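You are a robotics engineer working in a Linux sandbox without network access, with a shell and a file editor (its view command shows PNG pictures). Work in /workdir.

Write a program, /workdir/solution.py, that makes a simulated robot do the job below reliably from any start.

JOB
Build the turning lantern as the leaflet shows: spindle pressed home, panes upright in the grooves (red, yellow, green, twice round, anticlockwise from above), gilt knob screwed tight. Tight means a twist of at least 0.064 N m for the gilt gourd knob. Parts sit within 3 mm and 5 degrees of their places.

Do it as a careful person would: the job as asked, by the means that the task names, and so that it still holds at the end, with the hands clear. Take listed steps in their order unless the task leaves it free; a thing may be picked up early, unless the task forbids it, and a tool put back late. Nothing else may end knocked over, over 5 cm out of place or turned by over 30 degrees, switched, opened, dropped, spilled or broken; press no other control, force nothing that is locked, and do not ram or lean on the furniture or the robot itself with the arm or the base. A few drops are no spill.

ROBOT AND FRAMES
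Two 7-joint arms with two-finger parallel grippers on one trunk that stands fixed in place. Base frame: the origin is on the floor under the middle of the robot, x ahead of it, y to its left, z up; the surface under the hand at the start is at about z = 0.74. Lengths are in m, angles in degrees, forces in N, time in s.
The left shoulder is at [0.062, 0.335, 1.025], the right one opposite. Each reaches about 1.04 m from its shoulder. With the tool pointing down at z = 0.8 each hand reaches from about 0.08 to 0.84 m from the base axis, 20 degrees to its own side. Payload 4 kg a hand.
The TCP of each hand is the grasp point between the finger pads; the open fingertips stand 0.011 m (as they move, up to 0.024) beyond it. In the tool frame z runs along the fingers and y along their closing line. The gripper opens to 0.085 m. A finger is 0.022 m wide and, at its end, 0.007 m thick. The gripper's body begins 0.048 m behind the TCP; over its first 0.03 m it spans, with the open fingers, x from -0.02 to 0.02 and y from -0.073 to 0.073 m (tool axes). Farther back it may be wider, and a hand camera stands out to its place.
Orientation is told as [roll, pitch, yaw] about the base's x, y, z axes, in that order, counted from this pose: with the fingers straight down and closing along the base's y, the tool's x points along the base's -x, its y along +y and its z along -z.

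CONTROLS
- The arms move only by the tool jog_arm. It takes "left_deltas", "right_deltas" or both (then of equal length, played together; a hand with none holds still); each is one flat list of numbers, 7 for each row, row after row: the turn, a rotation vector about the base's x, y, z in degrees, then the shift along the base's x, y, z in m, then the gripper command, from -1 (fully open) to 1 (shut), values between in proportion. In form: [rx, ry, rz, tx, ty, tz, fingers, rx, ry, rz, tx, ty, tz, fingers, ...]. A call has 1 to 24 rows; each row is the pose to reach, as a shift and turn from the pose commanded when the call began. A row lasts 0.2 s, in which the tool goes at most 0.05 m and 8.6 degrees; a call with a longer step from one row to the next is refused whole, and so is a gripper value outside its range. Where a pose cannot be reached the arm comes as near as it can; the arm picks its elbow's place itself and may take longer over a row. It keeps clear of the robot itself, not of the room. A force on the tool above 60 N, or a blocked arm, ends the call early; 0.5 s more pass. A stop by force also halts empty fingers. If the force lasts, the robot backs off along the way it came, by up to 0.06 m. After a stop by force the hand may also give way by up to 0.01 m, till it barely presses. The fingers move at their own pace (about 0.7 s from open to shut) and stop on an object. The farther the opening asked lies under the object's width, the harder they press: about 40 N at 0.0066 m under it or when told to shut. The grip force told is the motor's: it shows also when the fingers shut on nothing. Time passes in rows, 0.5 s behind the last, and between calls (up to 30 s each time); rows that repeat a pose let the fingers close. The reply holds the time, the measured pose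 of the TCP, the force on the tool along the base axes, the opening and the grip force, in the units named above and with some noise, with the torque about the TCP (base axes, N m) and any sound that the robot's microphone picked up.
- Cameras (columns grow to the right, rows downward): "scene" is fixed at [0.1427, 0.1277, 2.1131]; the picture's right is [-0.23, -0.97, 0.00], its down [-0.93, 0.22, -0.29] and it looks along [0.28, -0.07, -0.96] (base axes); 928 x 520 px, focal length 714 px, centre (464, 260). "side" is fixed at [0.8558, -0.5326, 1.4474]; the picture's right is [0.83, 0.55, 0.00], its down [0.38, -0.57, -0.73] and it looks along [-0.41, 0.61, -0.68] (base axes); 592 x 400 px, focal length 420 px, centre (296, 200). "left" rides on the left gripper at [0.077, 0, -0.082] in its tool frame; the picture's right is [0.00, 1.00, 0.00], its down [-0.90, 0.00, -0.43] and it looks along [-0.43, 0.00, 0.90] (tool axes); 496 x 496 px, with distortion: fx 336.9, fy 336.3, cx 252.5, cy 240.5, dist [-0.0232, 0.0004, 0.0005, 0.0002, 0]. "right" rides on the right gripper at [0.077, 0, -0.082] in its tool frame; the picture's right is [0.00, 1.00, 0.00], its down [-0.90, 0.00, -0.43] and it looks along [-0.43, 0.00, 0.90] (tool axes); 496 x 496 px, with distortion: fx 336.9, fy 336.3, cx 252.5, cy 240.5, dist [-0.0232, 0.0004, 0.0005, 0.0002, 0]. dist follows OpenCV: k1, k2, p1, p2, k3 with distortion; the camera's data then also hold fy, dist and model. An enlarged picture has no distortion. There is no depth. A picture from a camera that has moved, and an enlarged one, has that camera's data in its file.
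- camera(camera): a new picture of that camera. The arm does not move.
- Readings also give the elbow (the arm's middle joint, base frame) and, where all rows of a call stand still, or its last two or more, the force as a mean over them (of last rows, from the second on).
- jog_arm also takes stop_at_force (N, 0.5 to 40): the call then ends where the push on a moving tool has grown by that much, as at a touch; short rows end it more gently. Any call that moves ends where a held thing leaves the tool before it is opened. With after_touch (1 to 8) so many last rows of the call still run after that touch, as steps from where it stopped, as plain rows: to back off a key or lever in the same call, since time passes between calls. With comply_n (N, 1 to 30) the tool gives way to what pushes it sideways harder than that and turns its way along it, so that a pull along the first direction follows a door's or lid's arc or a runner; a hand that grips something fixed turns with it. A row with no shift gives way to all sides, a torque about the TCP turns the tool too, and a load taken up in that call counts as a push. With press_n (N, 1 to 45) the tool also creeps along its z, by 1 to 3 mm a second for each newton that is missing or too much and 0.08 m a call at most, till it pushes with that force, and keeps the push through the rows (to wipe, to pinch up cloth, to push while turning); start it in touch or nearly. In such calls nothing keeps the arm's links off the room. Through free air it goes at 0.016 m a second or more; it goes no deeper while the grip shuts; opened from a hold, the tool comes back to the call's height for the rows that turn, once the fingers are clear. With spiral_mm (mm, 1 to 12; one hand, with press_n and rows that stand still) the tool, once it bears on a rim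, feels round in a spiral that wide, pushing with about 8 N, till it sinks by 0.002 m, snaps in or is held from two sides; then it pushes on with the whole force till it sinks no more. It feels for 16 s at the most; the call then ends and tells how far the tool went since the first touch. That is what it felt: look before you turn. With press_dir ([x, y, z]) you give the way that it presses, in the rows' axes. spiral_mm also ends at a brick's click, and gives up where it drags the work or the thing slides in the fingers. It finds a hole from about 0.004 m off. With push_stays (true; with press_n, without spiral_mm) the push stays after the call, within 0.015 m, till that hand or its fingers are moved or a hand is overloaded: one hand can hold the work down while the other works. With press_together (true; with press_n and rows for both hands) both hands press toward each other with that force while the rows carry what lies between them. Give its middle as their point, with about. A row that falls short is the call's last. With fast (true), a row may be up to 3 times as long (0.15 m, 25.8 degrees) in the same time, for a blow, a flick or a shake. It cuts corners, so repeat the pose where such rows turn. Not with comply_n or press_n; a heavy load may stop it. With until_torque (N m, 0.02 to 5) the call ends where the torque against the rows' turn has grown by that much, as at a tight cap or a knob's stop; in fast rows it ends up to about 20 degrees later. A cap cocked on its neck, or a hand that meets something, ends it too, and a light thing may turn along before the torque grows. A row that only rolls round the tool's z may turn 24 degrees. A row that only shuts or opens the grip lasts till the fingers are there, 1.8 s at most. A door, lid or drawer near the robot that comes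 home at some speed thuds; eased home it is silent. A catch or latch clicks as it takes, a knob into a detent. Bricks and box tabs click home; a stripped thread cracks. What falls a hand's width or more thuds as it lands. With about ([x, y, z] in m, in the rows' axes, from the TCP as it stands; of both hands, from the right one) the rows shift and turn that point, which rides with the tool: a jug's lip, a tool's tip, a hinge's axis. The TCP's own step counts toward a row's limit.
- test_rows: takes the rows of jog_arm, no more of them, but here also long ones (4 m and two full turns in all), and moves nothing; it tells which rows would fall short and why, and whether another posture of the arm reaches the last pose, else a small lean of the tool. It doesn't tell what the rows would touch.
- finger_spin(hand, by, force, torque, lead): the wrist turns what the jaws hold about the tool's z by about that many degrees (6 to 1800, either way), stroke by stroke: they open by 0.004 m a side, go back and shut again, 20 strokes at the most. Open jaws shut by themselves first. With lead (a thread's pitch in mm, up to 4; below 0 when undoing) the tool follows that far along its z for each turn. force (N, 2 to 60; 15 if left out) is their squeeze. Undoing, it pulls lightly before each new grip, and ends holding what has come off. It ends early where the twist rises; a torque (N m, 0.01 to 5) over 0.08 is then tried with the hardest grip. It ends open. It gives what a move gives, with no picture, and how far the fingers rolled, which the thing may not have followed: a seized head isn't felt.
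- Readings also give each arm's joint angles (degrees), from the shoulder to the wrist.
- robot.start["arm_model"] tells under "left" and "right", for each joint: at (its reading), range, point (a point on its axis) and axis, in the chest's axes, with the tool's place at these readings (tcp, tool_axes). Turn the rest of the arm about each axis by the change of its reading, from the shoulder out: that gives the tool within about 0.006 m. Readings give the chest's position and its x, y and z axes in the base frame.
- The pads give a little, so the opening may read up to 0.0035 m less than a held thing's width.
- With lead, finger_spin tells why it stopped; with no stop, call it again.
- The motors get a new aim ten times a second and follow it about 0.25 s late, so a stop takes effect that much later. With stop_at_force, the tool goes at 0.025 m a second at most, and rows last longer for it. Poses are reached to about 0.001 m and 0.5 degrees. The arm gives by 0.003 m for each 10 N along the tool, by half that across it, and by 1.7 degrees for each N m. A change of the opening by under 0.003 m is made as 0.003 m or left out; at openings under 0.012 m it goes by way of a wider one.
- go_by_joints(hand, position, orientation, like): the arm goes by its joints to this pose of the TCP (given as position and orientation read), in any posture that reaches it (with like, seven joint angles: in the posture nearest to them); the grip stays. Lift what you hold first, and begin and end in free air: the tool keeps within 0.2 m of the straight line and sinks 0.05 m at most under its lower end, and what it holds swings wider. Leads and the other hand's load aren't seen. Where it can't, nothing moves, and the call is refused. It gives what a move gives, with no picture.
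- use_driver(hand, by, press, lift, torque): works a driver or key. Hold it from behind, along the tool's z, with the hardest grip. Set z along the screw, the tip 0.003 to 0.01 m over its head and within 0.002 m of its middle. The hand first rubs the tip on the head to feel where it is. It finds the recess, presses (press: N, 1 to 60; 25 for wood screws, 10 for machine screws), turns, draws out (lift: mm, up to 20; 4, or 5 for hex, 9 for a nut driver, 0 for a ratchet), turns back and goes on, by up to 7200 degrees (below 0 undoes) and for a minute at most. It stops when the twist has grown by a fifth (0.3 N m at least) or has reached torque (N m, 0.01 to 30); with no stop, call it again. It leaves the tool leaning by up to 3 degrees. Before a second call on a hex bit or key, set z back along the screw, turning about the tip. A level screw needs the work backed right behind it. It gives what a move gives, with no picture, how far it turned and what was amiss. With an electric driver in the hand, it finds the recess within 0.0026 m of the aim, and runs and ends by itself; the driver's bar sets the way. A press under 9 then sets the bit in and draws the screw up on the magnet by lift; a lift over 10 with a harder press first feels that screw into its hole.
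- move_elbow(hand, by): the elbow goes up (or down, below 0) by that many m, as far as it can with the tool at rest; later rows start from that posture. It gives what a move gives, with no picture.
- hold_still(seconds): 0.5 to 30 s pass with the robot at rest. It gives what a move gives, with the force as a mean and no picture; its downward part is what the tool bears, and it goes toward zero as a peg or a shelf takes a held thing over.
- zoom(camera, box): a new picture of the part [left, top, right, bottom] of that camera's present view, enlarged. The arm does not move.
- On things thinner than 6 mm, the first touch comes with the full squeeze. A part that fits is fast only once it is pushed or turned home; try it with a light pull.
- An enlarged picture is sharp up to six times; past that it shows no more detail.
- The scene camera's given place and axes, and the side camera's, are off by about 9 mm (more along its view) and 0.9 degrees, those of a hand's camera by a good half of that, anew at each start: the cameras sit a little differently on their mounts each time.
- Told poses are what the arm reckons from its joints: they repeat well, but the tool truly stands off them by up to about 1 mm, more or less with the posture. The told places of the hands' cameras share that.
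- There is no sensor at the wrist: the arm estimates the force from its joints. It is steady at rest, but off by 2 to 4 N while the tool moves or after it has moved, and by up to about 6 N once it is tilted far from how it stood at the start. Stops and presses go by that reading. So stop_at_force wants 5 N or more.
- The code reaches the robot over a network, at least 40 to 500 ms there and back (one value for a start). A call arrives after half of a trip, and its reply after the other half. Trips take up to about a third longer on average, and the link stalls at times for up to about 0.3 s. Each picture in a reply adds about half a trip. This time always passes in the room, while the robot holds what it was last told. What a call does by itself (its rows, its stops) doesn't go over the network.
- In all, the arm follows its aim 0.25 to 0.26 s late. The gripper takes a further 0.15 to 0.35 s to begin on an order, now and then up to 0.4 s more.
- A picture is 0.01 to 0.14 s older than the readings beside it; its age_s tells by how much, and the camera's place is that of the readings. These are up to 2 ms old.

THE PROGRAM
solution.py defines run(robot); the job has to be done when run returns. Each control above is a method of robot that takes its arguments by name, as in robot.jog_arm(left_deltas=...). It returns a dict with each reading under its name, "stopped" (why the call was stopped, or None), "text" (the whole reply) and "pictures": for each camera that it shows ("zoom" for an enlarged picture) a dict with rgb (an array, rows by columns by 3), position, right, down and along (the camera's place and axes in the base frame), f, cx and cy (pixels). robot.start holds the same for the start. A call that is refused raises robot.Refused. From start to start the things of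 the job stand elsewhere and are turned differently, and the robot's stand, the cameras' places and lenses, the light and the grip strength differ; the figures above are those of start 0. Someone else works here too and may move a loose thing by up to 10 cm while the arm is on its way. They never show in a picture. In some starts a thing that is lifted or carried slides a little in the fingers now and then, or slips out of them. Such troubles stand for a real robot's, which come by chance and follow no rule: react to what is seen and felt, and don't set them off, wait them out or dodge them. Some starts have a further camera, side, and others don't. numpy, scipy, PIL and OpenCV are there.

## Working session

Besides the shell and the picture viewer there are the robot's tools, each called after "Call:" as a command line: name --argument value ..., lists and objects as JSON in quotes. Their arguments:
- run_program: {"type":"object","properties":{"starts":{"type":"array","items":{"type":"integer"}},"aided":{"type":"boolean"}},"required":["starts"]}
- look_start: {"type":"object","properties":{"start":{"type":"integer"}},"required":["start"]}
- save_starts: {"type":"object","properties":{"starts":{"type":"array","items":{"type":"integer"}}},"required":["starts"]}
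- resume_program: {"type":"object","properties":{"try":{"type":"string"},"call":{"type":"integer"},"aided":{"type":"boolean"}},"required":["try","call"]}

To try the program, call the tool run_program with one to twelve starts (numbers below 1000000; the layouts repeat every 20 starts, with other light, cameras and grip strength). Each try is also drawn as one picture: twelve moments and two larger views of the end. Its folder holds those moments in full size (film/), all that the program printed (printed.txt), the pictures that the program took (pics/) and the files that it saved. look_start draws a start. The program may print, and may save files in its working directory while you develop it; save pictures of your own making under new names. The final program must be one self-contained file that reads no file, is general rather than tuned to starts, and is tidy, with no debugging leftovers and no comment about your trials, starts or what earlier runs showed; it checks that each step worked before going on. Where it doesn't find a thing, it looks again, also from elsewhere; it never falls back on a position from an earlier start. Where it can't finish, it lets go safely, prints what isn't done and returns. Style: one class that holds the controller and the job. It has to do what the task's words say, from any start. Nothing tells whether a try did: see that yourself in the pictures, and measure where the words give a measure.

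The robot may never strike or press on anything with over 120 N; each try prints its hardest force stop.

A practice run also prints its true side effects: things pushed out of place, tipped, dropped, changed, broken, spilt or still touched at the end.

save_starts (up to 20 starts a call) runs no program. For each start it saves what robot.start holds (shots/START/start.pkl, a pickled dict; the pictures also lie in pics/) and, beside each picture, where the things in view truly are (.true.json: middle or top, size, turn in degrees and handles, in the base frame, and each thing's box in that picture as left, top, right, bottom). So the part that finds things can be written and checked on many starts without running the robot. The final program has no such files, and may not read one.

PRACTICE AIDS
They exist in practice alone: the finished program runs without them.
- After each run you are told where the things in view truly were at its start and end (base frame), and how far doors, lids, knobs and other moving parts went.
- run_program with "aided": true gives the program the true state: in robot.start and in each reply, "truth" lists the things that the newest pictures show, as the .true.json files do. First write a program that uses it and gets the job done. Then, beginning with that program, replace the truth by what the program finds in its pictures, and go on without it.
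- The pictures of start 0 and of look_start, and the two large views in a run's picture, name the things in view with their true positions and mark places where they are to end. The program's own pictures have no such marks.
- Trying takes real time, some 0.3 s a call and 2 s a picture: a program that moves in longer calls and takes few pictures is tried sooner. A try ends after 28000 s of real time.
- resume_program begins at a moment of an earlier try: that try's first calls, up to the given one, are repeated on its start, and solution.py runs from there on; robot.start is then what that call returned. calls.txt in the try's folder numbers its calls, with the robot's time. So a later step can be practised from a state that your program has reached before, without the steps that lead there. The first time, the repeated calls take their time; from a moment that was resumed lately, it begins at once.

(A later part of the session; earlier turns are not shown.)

View /tmp/m.png

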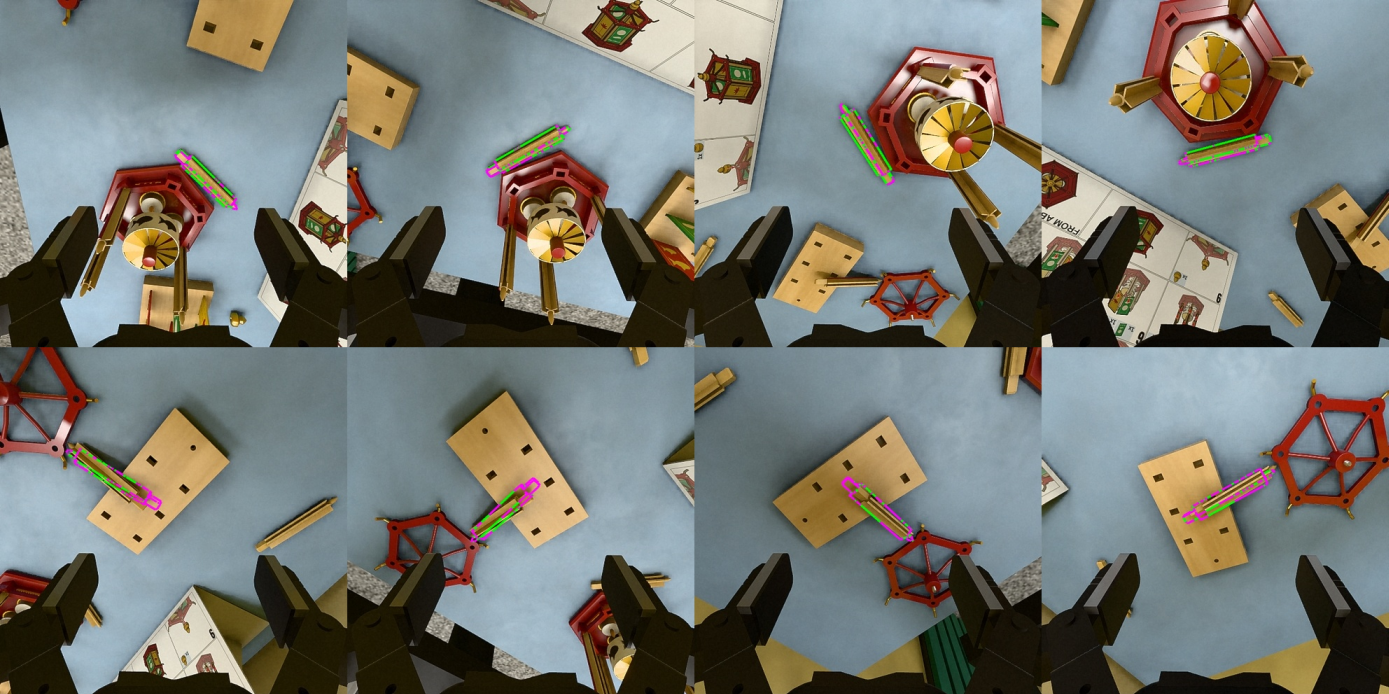

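```bash
cd /workdir && ls && cat mk.sh res.sh && wc -l src/* && sed -n 1,330p src/d_class.py
```

```text
cal1.py
cal2.py
dev.py
dr.sh
e1.py
ed.py
endv.py
lay.py
ld.py
lg.sh
lib0.py
m0_cam.npy
m0_tcp.npy
m0_tcpp.npy
m0_tcpr.npy
m0r_cam.npy
m0r_tcp.npy
mk.sh
ml.npy
mont.py
mr.npy
pics
post_fit.pkl
post_fit2.pkl
res.sh
runs
shots
sm.sh
solution.py
src
src_old
start0
sv.py
t.py
t1.py
t2.py
t3.py
t4.py
t5.py
t6.py
t_ev.py
v
vt.py
x_body.txt
x_p.py
x_res.py
x_skip.py
#!/bin/sh
# mk.sh [extra.py] : dev build;  mk.sh final : clean build
cd /workdir
if [ "$1" = final ]; then cat src/[a-d]_*.py > solution.py; else cat src/[a-d]_*.py src/z_dev.py $1 > solution.py; fi
python3 -c "import ast;ast.parse(open('solution.py').read())" && wc -l solution.py
#!/bin/sh
# res.sh RUN CALL 'python body using b' : dev build that resumes from a saved state
cd /workdir
python3 - "$1" "$2" "${3:-b.build_rest()}" <<'P'
import sys,base64,zlib,glob
run,call,body=sys.argv[1:4]
d=glob.glob(f'runs/{run}*')[0]
blob=base64.b85encode(zlib.compress(open(f'{d}/state{int(call):04d}.pkl','rb').read())).decode()
open('x_res.py','w').write(f'''
def DEV_MAIN(b):
    import base64,zlib
    robot=b.robot; b.__dict__.update(pickle.loads(zlib.decompress(base64.b85decode({blob!r})))); b.robot=robot; upgrade(b)
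'''+''.join('    '+l+'\n' for l in body.split('\n')))
P
./mk.sh x_res.py
   470 src/a_geometry.py
   288 src/b_colour.py
   179 src/c_arm.py
  1056 src/d_class.py
   110 src/z_dev.py
  2103 total


# ---------------------------------------------------------------- the controller and the job

STEPS = ("tea light", "spindle", "wheel", "post", "pane", "roof", "knob")
COLOURS = ("red", "yellow", "green")
LOOSE = ("leaflet", "base", "roof", "post rack", "pane rack", "wheel") + ("tea light",) * 3 + ("knob",)
# How high over its seat a part is held for a look, and how high it may first touch (mm).
HOVER = {"tea light": (32, 7), "spindle": (30, 14), "wheel": (62, 14), "post": (35, 21),
         "pane": (134, 112), "roof": (30, 15), "knob": (25, 11)}
OPEN = 0.085
STAND_OFF = 0.18
SUPPORT = 0.4
STUD_FOOT = 0.044
TIGHT = 0.12
TRIES = 7
TROUBLES = (RuntimeError, ValueError)


class LanternBuilder:
    """Moves the arms, keeps track of the things on the table and builds the lantern."""

    def __init__(self, robot):
        self.robot = robot
        self.arms = [Record(name=name, side=side, shoulder=np.array([0.062, 0.335 * side, 1.025]),
                            mount=CAMERA, parent=None, grip=-1.0, held=None, tint=None,
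                            park=pose((0.46, 0.40 * side, 1.10), (0, 0, -90 * side)))
                     for name, side in (("left", 1), ("right", -1))]
        self.things = []
        for kind in LOOSE:
            self.add(kind)
        self.base, self.roof, self.knob = (self.all(kind)[0] for kind in ("base", "roof", "knob"))
        for kind, rack, slots in (("spindle", "post rack", [SPINDLE_SLOT]), ("post", "post rack", POST_SLOTS),
                                  ("pane", "pane rack", PANE_SLOTS)):
            for slot in slots:
                self.add(kind, self.all(rack)[0], slot)
        self.table = self.site = None
        self.read(robot.start)

    def add(self, kind, rack=None, slot=None):
        """A thing's pose (local) is told in its parent's frame: a rack's, the lantern's, a hand's or none."""
        self.things.append(Record(kind=kind, parent=rack, local=slot, rack=rack, slot=slot, seat=None, colour=None,
                                  exact=False, fallen=False, last=None, wrong=[], home=None, width=None, usual=False))

    def all(self, kind):
        return [thing for thing in self.things if thing.kind == kind]

    def standing(self, *but):
        """The things whose places are known and that no hand holds, but for some."""
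        left_out = {id(thing) for thing in but} | {id(arm.held) for arm in self.arms}
        return [thing for thing in self.things if id(thing) not in left_out and thing.local is not None
                and (thing.parent is None or thing.parent.local is not None)]

    # ------------------------------------------------------------ moving

    def read(self, reply):
        for arm in self.arms:
            if arm.name + "_position" in reply:
                arm.local = pose(reply[arm.name + "_position"], reply[arm.name + "_orientation"])
                arm.opening = reply[arm.name + "_opening"]
                arm.joints = reply[arm.name + "_joint angles"]
                arm.force = np.array(reply[arm.name + "_wrist_force"])

    def call(self, control, **arguments):
        try:
            reply = getattr(self.robot, control)(**arguments)
        except self.robot.Refused as refusal:
            raise RuntimeError(f"{control} was refused: {refusal}") from None
        self.read(reply)
        return reply

    def follow(self, arm, frames, **options):
        """Leads the hand through poses; tells whether it was stopped on the way."""
        for first in range(0, len(frames), 22):
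            rows = [[*turn_of(frame @ inv(arm.local)), *(frame[:3, 3] - arm.local[:3, 3]), arm.grip]
                    for frame in frames[first:first + 22]]
            reply = self.call("jog_arm", **{arm.name + "_deltas": np.ravel(rows).tolist()}, **options)
            for holder in self.arms:
                if holder.held is not None and not self.grips(holder, holder.held):
                    self.lose(holder)
            if reply["stopped"]:
                return True
        return False

    def move(self, arm, *targets, step=0.04, turn=7.5, **options):
        """Goes straight from pose to pose; tells whether the hand was stopped."""
        corners = np.array([coordinates(frame) for frame in (arm.local, *targets)])
        corners[:, 5] = np.unwrap(corners[:, 5], period=360)
        rows = in_steps(corners, step, turn)
        return self.follow(arm, frames_of(np.vstack([rows, rows[-1]])), **options)

    def set_opening(self, arm, opening):
        arm.grip = float(np.clip(1 - 2 * opening / OPEN, -1, 1))
        self.call("jog_arm", **{arm.name + "_deltas": [0, 0, 0, 0, 0, 0, arm.grip] * 2})

    @staticmethod
    def grips(arm, part):
        return -0.0025 - 0.03 * part.width < arm.opening - part.width < 0.0025

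    def lose(self, arm):
        part, arm.held = arm.held, None
        self.forget(part)
        raise RuntimeError(f"the {part.kind} slipped out of the fingers")

    @staticmethod
    def forget(thing):
        """Notes that a thing has to be looked for anew."""
        thing.last, thing.parent, thing.local, thing.fallen = where(thing), None, None, False

    def clearance(self, frames, opening, holder=None, but=()):
        """For each pose, the least gap between a hand, with what it holds, and the things about."""
        spheres = hand_spheres(opening)
        heights = placed(frames, spheres[:, :3])[..., 2] - spheres[:, 3] - TABLE
        above_table = np.where((spheres[:, 3] < 0.01) & (heights > 0), 1, heights)
        if holder is not None and holder.held is not None:
            points = apply(holder.held.local, part_points(holder.held.kind))
            points = np.vstack([points, points - max(slack(holder) - 0.015, 0) * UP])
            spheres = np.vstack([spheres, np.column_stack([points, np.zeros(len(points))])])
        points = placed(frames, spheres[:, :3])
        near = [thing for thing in self.standing(*but) if thing.kind == "leaflet"
                or np.linalg.norm(frames[:, :2, 3] - where(thing)[:2, 3], axis=1).min() < 0.35]
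        return np.minimum(gaps(points, spheres[:, 3], near), above_table.min(1))

    def rate(self, arm, frames, opening, but=()):
        """How good each pose is for an arm: about 1 at best, far below 0 if it cannot be had."""
        frames = np.array(frames)
        stretch, bend, roll = posture(arm, frames)
        gap = self.clearance(frames, opening, but=but)
        wrist = frames[:, :3, 3] + WRIST * frames[:, :3, 2]
        score = (np.minimum(gap, 0.016) / 0.016 - 0.4 * ramp(stretch, 0.64, REACH) - 0.5 * ramp(bend, 30, 12)
                 - 3 * ramp(wrist[:, 0], 0.27, 0.17) - 3 * ramp(-arm.side * wrist[:, 1], 0.2, 0.35)
                 - np.maximum(np.abs(roll) - 125, 0) ** 2 / 45 ** 2 - np.abs(roll + arm.side * arm.joints[6]) / 900)
        return score - 10 * (gap < 0.001) - 10 * ((stretch > REACH + 0.004) | (stretch < 0.27)
                                                  | (bend > 113) | (bend < 12))

    def travel(self, arm, target, opening=None):
        """Goes to a pose, once the other arm is out of the way."""
        self.park(self.other(arm))
        self.go(arm, target, opening)

    def other(self, arm):
        return self.arms[arm is self.arms[0]]

    def park(self, arm):
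        if np.abs(arm.local - arm.park).max() > 0.02:
            self.go(arm, arm.park, None if arm.held else OPEN)

    def go(self, arm, target, opening=None):
        """Goes through free air: up, across and down, as low as clears everything."""
        start, goal = coordinates(arm.local), coordinates(target)

        def last_roll(yaw):
            rolls = posture(arm, frames_of(in_steps([start, np.append(goal[:5], yaw)], 0.05, 10)))[2]
            return abs(np.unwrap(np.append(-arm.side * arm.joints[6], rolls), period=360)[-1])

        goal[5] = min(goal[5] + 360 * (round((start[5] - goal[5]) / 360) + np.array([0, -1, 1])), key=last_roll)
        spans = {arm.opening, opening or arm.opening}
        options = []
        for height in [0, *np.arange(max(start[2], goal[2]), 1.21, 0.015)]:
            above = [np.where(np.arange(6) == 2, max(height, row[2]), row) for row in (start, goal)]
            path = within_reach(arm, frames_of(in_steps(above, 0.012, 10)))
            gap = min(self.clearance(path, span, arm).min() for span in spans)
            options.append((min(gap, 0.018), -height, above))
            if gap >= 0.018:
                break
        above = max(options, key=lambda option: option[:2])[2]
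        rows = [in_steps(leg, 0.045) for leg in ((start, above[0]), above, (above[1], goal))
                if np.abs(leg[1] - leg[0]).max() > 1e-4] or [goal[None]]
        rows = np.vstack([np.vstack([leg, leg[-1]]) for leg in rows] + [goal])
        if opening is not None:
            arm.grip = 1 - 2 * opening / OPEN
        rows[:, :2] = within_reach(arm, frames_of(rows))[:, :2, 3]
        frames = frames_of(in_steps([start, *rows], 0.047, 8))
        if self.follow(arm, frames):
            raise RuntimeError(f"the {arm.name} arm was stopped on its way")
        miss = inv(frames[-1]) @ arm.local
        if np.linalg.norm(miss[:3, 3]) > 0.01 or np.linalg.norm(turn_of(miss)) > 4:
            raise RuntimeError(f"the {arm.name} arm fell short")

    # ------------------------------------------------------------ looking

    def look(self, arm, points=None, margin=0.0):
        """An enlarged picture of some points, or of all that the hand's camera sees."""
        frame = arm.local @ arm.mount
        low, size = np.zeros(2), 496
        if points is not None:
            points = np.reshape(points, (-1, 3))
            pixels = project(Record(frame=frame, f=337, centre=np.array([252.5, 240.5])), points)
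            pad = 337 * margin / np.linalg.norm(points.mean(0) - frame[:3, 3]) + 6
            first, last = np.clip(pixels.min(0) - pad, 0, 496), np.clip(pixels.max(0) + pad, 0, 496)
            size = int(np.clip((last - first).max(), 84, 496))
            low = np.clip((first + last - size) / 2, 0, 496 - size)
        box_px = [int(low[0]), int(low[1]), int(low[0]) + size, int(low[1]) + size]
        picture = self.call("zoom", camera=arm.name, box=box_px)["pictures"]["zoom"]
        view = Record(rgb=picture["rgb"], frame=frame, f=picture["f"], hand=arm.local, cache={},
                      centre=np.array([picture["cx"], picture["cy"]]), covers=[(fingers(arm.opening), arm.local)])
        view.tint = table_tint(view, arm.tint)
        if arm.tint is None:
            arm.tint = view.tint
        return view

    def look_at(self, arm, *things, margin=0.01):
        return self.look(arm, np.vstack([apply(where(thing), np.vstack(BULKS[thing.kind].corners))
                                         for thing in things]), margin)

    def overview(self):
        """A picture from the scene camera."""
        picture = self.call("camera", camera="scene")["pictures"]["scene"]
        frame = pose(picture["position"])
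        frame[:3, :3] = Rotation.from_matrix(np.transpose([picture[k] for k in ("right", "down", "along")])).as_matrix()
        view = Record(rgb=picture["rgb"], frame=frame, f=picture["f"], cache={}, covers=[],
                      centre=np.array([picture["cx"], picture["cy"]]))
        view.tint = table_tint(view)
        return view

    def inside(self, thing):
        return [part for part in self.things if part.parent is thing]

    def measure(self, views, thing, spread, guess=None, axes=None, whole=False):
        """Fits a thing's model to views, alone or whole, with all that stands in it."""
        guess = where(thing) if guess is None else guess
        shape = joined([(SHAPES[thing.kind], np.eye(4))]
                       + [(SHAPES[part.kind], part.local) for part in self.inside(thing) if whole])
        about = self.standing(thing) + [arm.held for arm in self.arms if arm.held and arm.held is not thing]
        others = [(SHAPES[other.kind], where(other)) for other in about
                  if apart(where(other), guess) < 0.2 and other.kind != "leaflet"
                  and not (whole and other.parent is thing)]
        return fit(views, shape, guess, spread, axes, others)

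    @staticmethod
    def put(thing, frame):
        """Notes where a thing is."""
        thing.local = frame if thing.parent is None else inv(where(thing.parent)) @ frame

    def nearest_arm(self, place):
        return min(self.arms, key=lambda arm: np.linalg.norm(place - arm.shoulder))

    def hover(self, arm, centre, offset, rolls=range(-120, 121, 30)):
        """Brings the open hand over a place, with the best of some rolls; with none its camera is on the far side."""
        hands = np.array([pose(centre, (0, 0, bearing(centre, arm.shoulder) + roll)) @ shift(*offset) for roll in rolls])
        hand = hands[self.rate(arm, within_reach(arm, hands), OPEN).argmax()]
        while self.clearance(within_reach(arm, hand[None]), OPEN)[0] < 0.03 and hand[2, 3] < 1.1:
            hand = shift(-0.01, 0, 0.01) @ hand
        self.travel(arm, hand, OPEN)

    def survey(self):
        """Finds roughly the loose things whose places are not known, with both arms out of the way."""
        for arm in self.arms:
            self.park(arm)
        scene = self.overview()
        if self.base.exact:
            score, seen = spot(scene, "base", where(self.base)[:2, 3], 0.17, count=1)[0]
            if score > 0.5 and apart(seen, where(self.base)) < 0.04:
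                scene.frame[:2, 3] += where(self.base)[:2, 3] - seen[:2, 3]
        self.table = table_outline(scene)
        wanted = [thing for thing in self.things if thing.kind in LOOSE and thing.local is None]
        views = [scene] + [self.look(arm) for arm in self.arms]
        sightings = [(score, frame, kind) for kind in sorted({thing.kind for thing in wanted}) for view in views
                     for score, frame in spot(view, kind, step=0.003 if kind in GRASPS else 0.005, count=5)]
        self.assign(wanted, sightings, 0.66)
        for arm, x, y in [(arm, x, y) for x, y in ((0.33, 0.2), (0.56, 0.2), (0.5, 0.52)) for arm in self.arms]:
            missing = sorted({thing.kind for thing in wanted if thing.local is None})
            if missing:
                self.travel(arm, pose((x, y * arm.side, 1.1), (0, 0, -50 * arm.side)), OPEN)
                view = self.look(arm)
                sightings += [(score, frame, kind) for kind in missing for score, frame in spot(view, kind, count=5)]
                self.assign(wanted, sightings, 0.66)
        self.assign(wanted, sightings, 0.4)

    def assign(self, wanted, sightings, least):
        """Gives things the best sightings that do not lie in other things; places tried in vain count less."""
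        for thing in wanted:
            thing.local, thing.exact = None, False
        sightings = [(score - 0.25 * sum(apart(frame, place) < 0.025 for thing in self.all(kind) for place in thing.wrong),
                      frame, kind) for score, frame, kind in sightings]
        for score, frame, kind in sorted(sightings, key=lambda item: -item[0]):
            thing = next((thing for thing in wanted if thing.kind == kind and thing.local is None), None)
            if thing is not None and score >= least:
                points = apply(frame, TEMPLATES[kind].regions[0][1] * (0.6 * MM, 0.6 * MM, 0) + (0, 0, 0.01))
                if gaps(np.vstack([points, points.mean(0)])[None], 0, self.standing())[0] > 0:
                    thing.local = frame

    def find_base(self, view, spread):
        """Fits the base to a view without knowing how it is turned."""
        guess = spot(view, "base", where(self.base)[:2, 3], 0.22, 0.002, 1)[0][1]
        return max((self.measure([view], self.base, spread, guess @ spin(yaw)) for yaw in (0, 60)),
                   key=lambda found: found.support)

    def calibrate(self, arm):
        """Finds how the hand's camera sits on its mount, from views of the base."""
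        stands = ((-110, 0.0, 0.19), (-110, 0.07, 0.25), (-30, -0.05, 0.19), (40, 0.0, 0.26), (110, 0.04, 0.19))
        shots = []
        for roll, aside, height in stands[::-arm.side]:
            self.hover(arm, where(self.base)[:3, 3], (0, aside, height), [roll])
            view = self.look_at(arm, self.base, margin=0.03)
            found = self.find_base(view, (6, 6, 9, 0.7, 0.7, 3))
            if found.support > SUPPORT:
                self.put(self.base, grounded(found.pose))
                shots.append((view, found.pose))
        return len(shots) >= 4 and self.solve_mount(arm, shots)

    def solve_mount(self, arm, shots):
        """The mount and the base's place that explain all views; tells whether they agree."""
        base, pairs = where(self.base), []
        for view, frame in shots:
            frame = frame @ spin(120 * round((yaw_of(base) - yaw_of(frame)) / 120))
            pairs.append((view, matches(view, frame, outline(view, SHAPES["base"], frame), 2.0)))

        def unpack(values):
            return (CAMERA @ twist(values[:6] * (MM, MM, MM, 1, 1, 1)),
                    base @ twist([values[6] * MM, values[7] * MM, 0, 0, 0, values[8]]))

        def errors(values):
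            mount, frame = unpack(values)
            for view, _ in pairs:
                view.frame = view.hand @ mount
            return [misfit(view, frame, match) * np.sqrt(match.weight) for view, match in pairs]

        values = np.zeros(9)
        for scale in (10, 1):
            values = least_squares(lambda v: np.concatenate(errors(v)), values, loss="soft_l1", f_scale=scale).x
        if max(np.percentile(np.abs(error), 70) for error in errors(values)) > 1.0:
            return False
        arm.mount, self.base.local = unpack(values)
        return True

    def locate_rack(self, arm, rack):
        """Measures a rack with what stands in it; gives the view."""
        frame = where(rack)
        self.hover(arm, frame[:3, 3], (-0.03, 0, 0.27))
```

```bash
cd /workdir && sed -n 330,700p src/d_class.py
```

```text
        self.hover(arm, frame[:3, 3], (-0.03, 0, 0.27))
        view = self.look_at(arm, rack, *self.inside(rack), margin=0.03)
        guesses = [frame] + [seen for _, seen in spot(view, rack.kind, frame[:2, 3], 0.22, count=1)]
        found = max((self.measure([view], rack, (18, 18, 0, 0, 0, 6), guess, whole=True) for guess in guesses),
                    key=lambda result: result.support)
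        if found.support < 0.25:
            self.miss(rack)
        rack.local, rack.exact = found.pose, True
        return view

    def miss(self, thing):
        """Notes that a thing is not where it was thought to be."""
        if thing.seat is None and thing is not self.base:
            thing.wrong.append(where(thing))
            self.forget(thing)
        raise RuntimeError(f"the {thing.kind} is not where it was seen")

    def locate_base(self, arm):
        """Measures the base under the hand; gives the view."""
        view = self.look_at(arm, self.base, *[arm.held] * (arm.held is not None))
        found = self.measure([view], self.base, (4, 4, 0, 0, 0, 2), whole=self.roof.seat is not None)
        for height in (0, 0.08):
            if found.support < SUPPORT - 0.1 * (height > 0):
                self.move(arm, within_reach(arm, raised(arm.local, height)[None])[0])
                view = self.look(arm)
                moved = self.find_base(view, (6, 6, 0, 0, 0, 4))
                moved.pose = moved.pose @ spin(120 * round((yaw_of(where(self.base)) - yaw_of(moved.pose)) / 120))
                found = max(found, moved, key=lambda result: result.support)
        if found.support < SUPPORT - 0.1:
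            self.miss(self.base)
        self.put(self.base, found.pose)
        return view

    def locate(self, arm, part):
        """Measures a part under the hand; tells whether it is there."""
        if part is self.base:
            return bool(self.locate_base(arm))
        frame = where(part)
        view = self.look_at(arm, part, margin=0.025 if part.parent is None else 0.008)
        if part.parent is not None:
            spread = {"post": (5, 5, 0, 1, 1, 2), "pane": (4, 4, 0, 3, 0.3, 2), "roof": (5, 5, 0, 1, 1, 2)}
            found = self.measure([view], part, spread.get(part.kind, (5, 5, 0, 1, 1, 0)))
        elif part.fallen:
            found = self.measure([view], part, (2, 2, 2, 1, 1, 1), axes=frame @ MIDDLES[part.kind])
        else:
            found = self.recognise(view, part, frame, 0.06)
            if found.support < SUPPORT:
                found = self.recognise(self.look(arm), part, frame, 0.16)
        if found.support < SUPPORT:
            return False
        if part.parent is not None:
            part.parent.local = shift(*(found.pose - frame)[:2, 3] * 0.7) @ part.parent.local
            if part.kind == "pane":
                part.colour = pane_colour(view, found.pose)
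            found.pose = level(found.pose)
        self.put(part, found.pose)
        return True

    def recognise(self, view, part, frame, within):
        """The best fit of a loose part near a place, in any way that it may rest."""
        results = [Record(support=0.0)]
        for name, resting, spread in RESTING[part.kind]:
            if lean_of(frame @ inv(resting)) < 5:
                results.append(self.measure([view], part, spread, frame, frame @ inv(resting)))
            size = np.linalg.norm(TEMPLATES[name].regions[-1][1], axis=1).max() * MM
            seen = [place for score, place in spot(view, name, frame[:2, 3], within + size, 0.0015, 2)
                    if score > 0.4 and apart(place, frame) < within * 1.4]
            results += [self.measure([view], part, spread, place @ resting, place) for place in seen]
        return max(results, key=lambda found: found.support - (found.support and apart(found.pose, frame)))

    def visit(self, part):
        """Has a close look at a loose part from above; tells whether it is there."""
        arm = self.nearest_arm(where(part)[:3, 3])
        self.hover(arm, where(part)[:3, 3], (-0.01, 0, 0.16))
        return self.locate(arm, part)

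    def seek(self, thing):
        """Finds a thing whose place is not known: near where it last was, and then all over the table."""
        if thing.kind in STEPS and thing.last is not None:
            if self.find_resting(thing) or self.find_fallen(thing, thing.last[:2, 3]):
                return
        if thing.rack is None:
            self.survey()
        places = [(x, y) for y in (-0.45, -0.15, 0.15, 0.45) for x in (0.35, 0.62) if thing.kind in STEPS]
        if thing.local is None and not any(self.find_fallen(thing, place) for place in places):
            raise RuntimeError(f"the {thing.kind} is not found")

    def find_resting(self, part):
        """Looks for a lost part in its slot, or on the table near where it last was; tells whether it is there."""
        if part.rack is None:
            part.local = pose((*part.last[:2, 3], TABLE))
            if not self.visit(part):
                part.local = None
        else:
            view = self.locate_rack(self.nearest_arm(where(part.rack)[:3, 3]), part.rack)
            if self.measure([view], part, (1, 1, 0, 1, 1, 1), where(part.rack) @ part.slot).support > SUPPORT + 0.1:
                part.parent, part.local = part.rack, part.slot
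        return part.local is not None

    def find_fallen(self, part, place):
        """Looks from four sides for a part that has fallen near a place, and may lie anyhow; tells whether it is there."""
        points = np.vstack([ground(place, 0.2, 0.006, height) for height in np.arange(0.002, 0.17, 0.008)])
        votes = np.where(self.on_table(points, 0), TABLE - points[..., 2], -9.0)
        centre, views = np.array([*place, TABLE + 0.03]), []
        arm = self.nearest_arm(centre)
        for roll in (120, 45, -45, -120)[::arm.side]:
            self.hover(arm, centre, (-0.05, 0, 0.22), [roll])
            views.append(self.look(arm))
            evidence(views[-1], part.kind, self.standing(), self.table)
            votes += sampled(views[-1], cv2.blur(views[-1].evidence, (7, 7)), points)
            seeds = points.reshape(-1, 3)[np.argsort(-votes, axis=None)[:200]]
            if votes.max() > 0.7:
                centre[:2] = np.median(seeds[:50, :2], axis=0)
            elif len(views) > 1:
                return False
        frame, share = cover(views, SHAPES[part.kind], seeds)
        if share > 0.15:
            views.insert(0, self.look(arm, apply(frame, np.vstack(BULKS[part.kind].corners)), 0.01))
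            found = self.identify(views, part, frame)
            if found.support > SUPPORT:
                part.local, part.fallen = found.pose, True
        return part.fallen

    def identify(self, views, part, frame):
        """The best fit of a part among the poses that look much like one: end for end, and a post rolled over."""
        middle = MIDDLES[part.kind]
        others = [(SHAPES[thing.kind], where(thing)) for thing in self.standing()]
        marks = {"pane": band_contrast, "post": bead_redness}.get(part.kind, lambda *_: 0)
        rolls, spread = (range(0, 360, 30), (4, 4, 8, 3, 3, 15)) if part.kind == "post" else ([0], (2, 2, 5, 3, 3, 3))
        guesses = [frame @ middle @ pose(rpy=(0, flip, 0)) @ spin(roll) for flip in (0, 180) for roll in rolls]
        return max((self.measure(views, part, spread, guess @ inv(middle), guess) for guess in guesses),
                   key=lambda found: found.support + marks(views, found.pose, others))

    def inspect(self, arm, part, views):
        """Measures how a part sits in the fingers, where it may have slid down."""
        turns = part.kind in ("post", "pane", "roof")
        half, pads = slack(arm) / 2, arm.local @ shift(0, 0, -0.012)
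        firm = self.measure(views, part, (1.5, 0.7, 1.2, 0.7, 1.2, turns), axes=pads)
        slid = self.measure(views, part, (1.5, 1, half / MM, 1, 2, 2 * turns),
                            arm.local @ shift(0, 0, -half) @ part.local, pads)
        found = slid if slid.support > firm.support + 0.04 else firm
        if found.support < SUPPORT - 0.1:
            raise RuntimeError(f"the {part.kind} is not seen in the fingers")
        self.put(part, found.pose)

    # ------------------------------------------------------------ taking and putting down

    def take(self, arm, part, plan):
        """Takes a part with the best of a plan's grips."""
        hands = all_hands(plan)
        for attempt in range(5):
            frames = where(part) @ np.array(hands)
            scores = self.rate(arm, frames, plan.opening, but=[part])
            if scores.max() < -5:
                raise RuntimeError(f"the {part.kind} cannot be reached")
            best = frames[scores.argmax()]
            back = apply(inv(best) @ where(part), np.vstack(BULKS[part.kind].corners))[:, 2].max() + 0.036
            self.travel(arm, best @ shift(0, 0, back), plan.opening)
            if not self.locate(arm, part):
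                self.look_again(arm, part, attempt)
                continue
            grip = min(hands, key=lambda hand: np.abs(where(part) @ hand - best).sum())
            target = where(part) @ grip
            if apart(target, best) > 0.015 or self.rate(arm, [target], plan.opening, but=[part])[0] < -5:
                continue
            above = within_reach(arm, (target @ shift(0, 0, back - 0.006))[None])[0]
            self.move(arm, above)
            if not self.move(arm, target, step=0.005, stop_at_force=9):
                part.home = where(part)
                if self.clasp(arm, part, plan, grip):
                    return
            self.move(arm, above)
        raise RuntimeError(f"the {part.kind} could not be gripped")

    def look_again(self, arm, part, attempt):
        """Looks from higher up for a part that is not under the hand."""
        if attempt < 3 and part.parent is self.base:
            self.locate_base(arm)
        elif attempt < 3 and part.parent is not None:
            self.locate_rack(arm, part.parent)
        elif part.parent is not None or part.fallen or not self.visit(part):
            self.miss(part)

    def clasp(self, arm, part, plan, grip):
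        """Shuts the fingers on a part; tells whether they hold it."""
        self.set_opening(arm, plan.width - (0.004 if plan.width > 0.06 else 0.008))
        if not self.grips(arm, plan):
            self.set_opening(arm, plan.opening)
            return False
        arm.held, part.parent, part.local, part.width = part, arm, inv(grip), arm.opening
        part.usual = part.fallen = False
        return True

    def lift(self, arm):
        """Lifts what was just taken straight out of its rack or off the table."""
        self.move(arm, raised(arm.local, 0.024), step=0.008)

    def release(self, arm, parent):
        """Lets go of what the hand holds."""
        part, frame = arm.held, where(arm.held)
        arm.held, part.parent = None, parent
        self.put(part, frame)
        self.set_opening(arm, part.width + 0.012)

    def rise(self, arm):
        """Draws the hand back along its fingers."""
        self.move(arm, within_reach(arm, (arm.local @ shift(0, 0, 0.045))[None])[0], step=0.048)

    def on_table(self, points, margin):
        """Which points lie that far inside the table's edge."""
        return (points[..., :2] @ self.table[:, :2].T + self.table[:, 2]).max(-1) < -margin

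    def set_at(self, arm, place, parent):
        """Lowers the held part to a pose and lets go of it there."""
        part = arm.held
        target = place @ inv(part.local)
        if np.linalg.norm((target - arm.local)[:3, 3]) > 0.003:
            self.travel(arm, raised(target, 0.02 + slack(arm)))
            self.move(arm, raised(target, -0.0003), step=0.002, stop_at_force=7)
        if over(part, place) > 0.004 + slack(arm) / 2:
            self.move(arm, raised(target, 0.05))
            raise RuntimeError(f"the {part.kind} met something on its way down")
        self.release(arm, parent)
        self.put(part, place)
        self.rise(arm)

    def put_down(self, arm, resting, next_plan):
        """Sets the held part on a free place, so that it rests as given and suits its next grip."""
        part = arm.held
        size = np.linalg.norm(apply(resting, np.vstack(BULKS[part.kind].corners))[:, :2], axis=1).max()
        points = ground((0.5, 0), (0.26, 0.55), 0.025, 0.01).reshape(-1, 3)
        room = gaps(points[:, None], size, self.standing())
        lantern = np.min([np.linalg.norm(points - frame[:3, 3], axis=1) for frame in (where(self.base), self.site)], 0)
        worth = (12 * np.minimum(room, 0.06) + 12 * np.minimum(lantern - size, 0.22)
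                 - np.linalg.norm(points - where(part)[:3, 3], axis=1))
        reach = np.linalg.norm((points - arm.shoulder)[:, :2], axis=1)
        free = np.flatnonzero(self.on_table(points, size + 0.04) & (room > 0.015) & (lantern > size + 0.12)
                              & (reach > 0.3) & (reach < 0.66))
        free = free[np.argsort(-worth[free])[:36]]
        if not len(free):
            raise RuntimeError(f"there is no room to put the {part.kind} down")
        places = np.array([pose((*points[k, :2], TABLE), (0, 0, yaw)) @ resting
                           for k in free for yaw in range(0, 360, 30)])
        scores = np.repeat(worth[free], 12) + sum(self.rate(arm, places @ hand, part.width + 0.016)
                                                  for hand in (inv(part.local), next_plan.hands[0]))
        self.set_at(arm, places[scores.argmax()], None)

    def put_back(self, arm):
        """Sets the held part where it was taken from."""
        part = arm.held
        if part.usual and part.rack is not None:
            slots = np.array([where(part.rack) @ part.slot @ spin(turn) for turn in GRASPS[part.kind].turns])
            self.set_at(arm, slots[self.rate(arm, slots @ inv(part.local), part.width).argmax()], part.rack)
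        else:
            self.set_at(arm, part.home, None)
            self.forget(part)

    def best_grip(self, part, plan):
        """The score of the best of a plan's grips on a part, and the arm for it."""
        frames = where(part) @ np.array(all_hands(plan))
        return max(((self.rate(arm, frames, plan.opening, but=[part]).max() + 2 * arm.side * where(part)[1, 3], arm)
                    for arm in self.arms), key=lambda option: option[0])

    def put_aside(self, part):
        """Moves a loose part to a free place; a lying knob is stood up if the hand can get at it for that."""
        if not self.visit(part):
            self.miss(part)
        usual, lean = GRASPS[part.kind], lean_of(where(part))
        if lean < 45:
            ways = [(plan, np.eye(4), usual) for plan in (usual, leaning(usual))]
        else:
            ways = [(lying_knob([30 - tilt], [180]), pose((0, 0, tilt / 5 * MM), (0, tilt, 0)), usual)
                    for tilt in (0, 15) if lean - tilt < 105]
            ways.append((lying_knob(range(-45, 31, 15), [180, 0]), KNOB_LYING, lying_knob([30], [180])))
        plan, resting, next_plan = next((way for way in ways if self.best_grip(part, way[0])[0] > 0.3),
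                                        max(ways, key=lambda way: self.best_grip(part, way[0])[0]))
        arm = self.best_grip(part, plan)[1]
        self.take(arm, part, plan)
        self.lift(arm)
        self.put_down(arm, resting, next_plan)
        if not self.visit(part):
            self.miss(part)

    # ------------------------------------------------------------ making room

    def drag(self, whole, handles, offset):
        """Slides a thing over the table by the best of some handles: itself or parts that stand in it."""
        inside = [whole] + self.inside(whole)
        options = []
        for arm, handle in [(arm, handle) for arm in self.arms for handle in handles]:
            plan = GRASPS[handle.kind]
            frames = where(handle) @ np.array(all_hands(plan))
            scores = (self.rate(arm, frames, plan.opening, but=[handle])
                      + self.rate(arm, offset @ frames, plan.opening, but=inside))
            options.append((scores.max(), arm, handle, narrowed(plan, [all_hands(plan)[scores.argmax()]])))
        _, arm, handle, plan = max(options, key=lambda option: option[0])
        parent = handle.parent
        self.take(arm, handle, plan)
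        start = arm.local
        arm.held, handle.parent = None, parent
        self.put(handle, handle.home)
        self.move(arm, offset @ start, step=0.005, stop_at_force=15)
        whole.local = shift(*(arm.local - start)[:2, 3]) @ whole.local
        self.set_opening(arm, handle.width + 0.012)
        self.rise(arm)

    def overreach(self, points):
        """How much too far these places of the base are for an arm to work at all its seats."""
        return np.max([np.linalg.norm((points - arm.shoulder)[..., :2], axis=-1) - limit
                       for arm, limit in zip(self.arms, (0.605, 0.585))], axis=0)

    def make_room(self):
        """Slides the base to where both arms reach all of it, and first clears its way."""
        self.site = where(self.base)
        start = self.site[:3, 3] + 0.01 * UP
        if self.overreach(start) < 0.008:
            return
        sites = ground((0.48, 0), (0.1, 0.2), 0.008, 0.01).reshape(-1, 3)
        sites = sites[self.overreach(sites) < 0]
        paths = start + (sites - start)[:, None] * np.linspace(0.2, 1, 5)[:, None]
        about = [thing for thing in self.standing(self.base) if thing.parent is None]
        small = [thing for thing in about if thing.kind in ("tea light", "wheel", "knob")]
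        large = [thing for thing in about if thing.kind not in ("tea light", "wheel", "knob")]
        in_the_way = np.array([gaps(paths, 0.102, [thing]) < 0.012 for thing in small]).reshape(-1, len(sites))
        cost = (np.linalg.norm(sites - start, axis=1) + 0.04 * in_the_way.sum(0) + ~self.on_table(sites, 0.11)
                - 3 * np.minimum(gaps(paths, 0.102, large), 0.02) - np.minimum(gaps(paths[:, -1:], 0.102, large), 0.05))
        best = cost.argmin()
        self.site = pose((*sites[best, :2], TABLE))
        for thing, blocks in zip(small, in_the_way[:, best]):
            if blocks:
                self.put_aside(thing)
        tall = [part for part in self.things if part.seat is not None and part.kind != "tea light"]
        top = max(tall, key=lambda part: STEPS.index(part.kind), default=self.base)
        self.drag(self.base, [part for part in tall if part.kind == top.kind] or [self.base],
                  shift(*(self.site - where(self.base))[:2, 3]))

    def draw_nearer(self, arm, rack):
        """Draws a rack a little nearer if its farthest part is at the end of the arm's reach."""
        parts = self.inside(rack)
        way = max(((arm.shoulder - where(part)[:3, 3])[:2] for part in parts), key=np.linalg.norm)
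        if np.linalg.norm(way) > 0.695:
            self.drag(rack, parts, shift(*unit(way) * (np.linalg.norm(way) - 0.682)))
            self.locate_rack(arm, rack)

    # ------------------------------------------------------------ picking up what has fallen

    def best_rescue(self, part):
        """The score, the arm and the plan of the best way to pick up a fallen part."""
        options = []
        for cost, plan in rescue_grasps(part.kind):
            hands = np.array([hand for hand in all_hands(plan) if lean_of(where(part) @ hand) < 70])
            for arm in self.arms if len(hands) else ():
                frames = where(part) @ hands
                scores = 2 * frames[:, 2, 2] - cost + np.minimum(*(
                    self.rate(arm, frames @ shift(0, 0, back), plan.opening, but=[part]) for back in (0, 0.04)))
                options.append((scores.max(), arm, plan, hands[scores.argmax()]))
        return max(options, key=lambda option: option[0], default=(-20, None, None, None))

    def rescue(self, part):
        """Picks up a fallen part; gives the arm that then holds it with its usual grip."""
        for _ in range(5):
            score, arm, plan, hand = self.best_rescue(part)
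            if score > -3:
                self.take(arm, part, narrowed(plan, [hand]))
                self.lift(arm)
                return arm if plan is GRASPS[part.kind] else self.hand_over(arm, part)
            self.nudge(part)
            self.forget(part)
            self.seek(part)
            if not part.fallen:
                return self.fetch(part)
```

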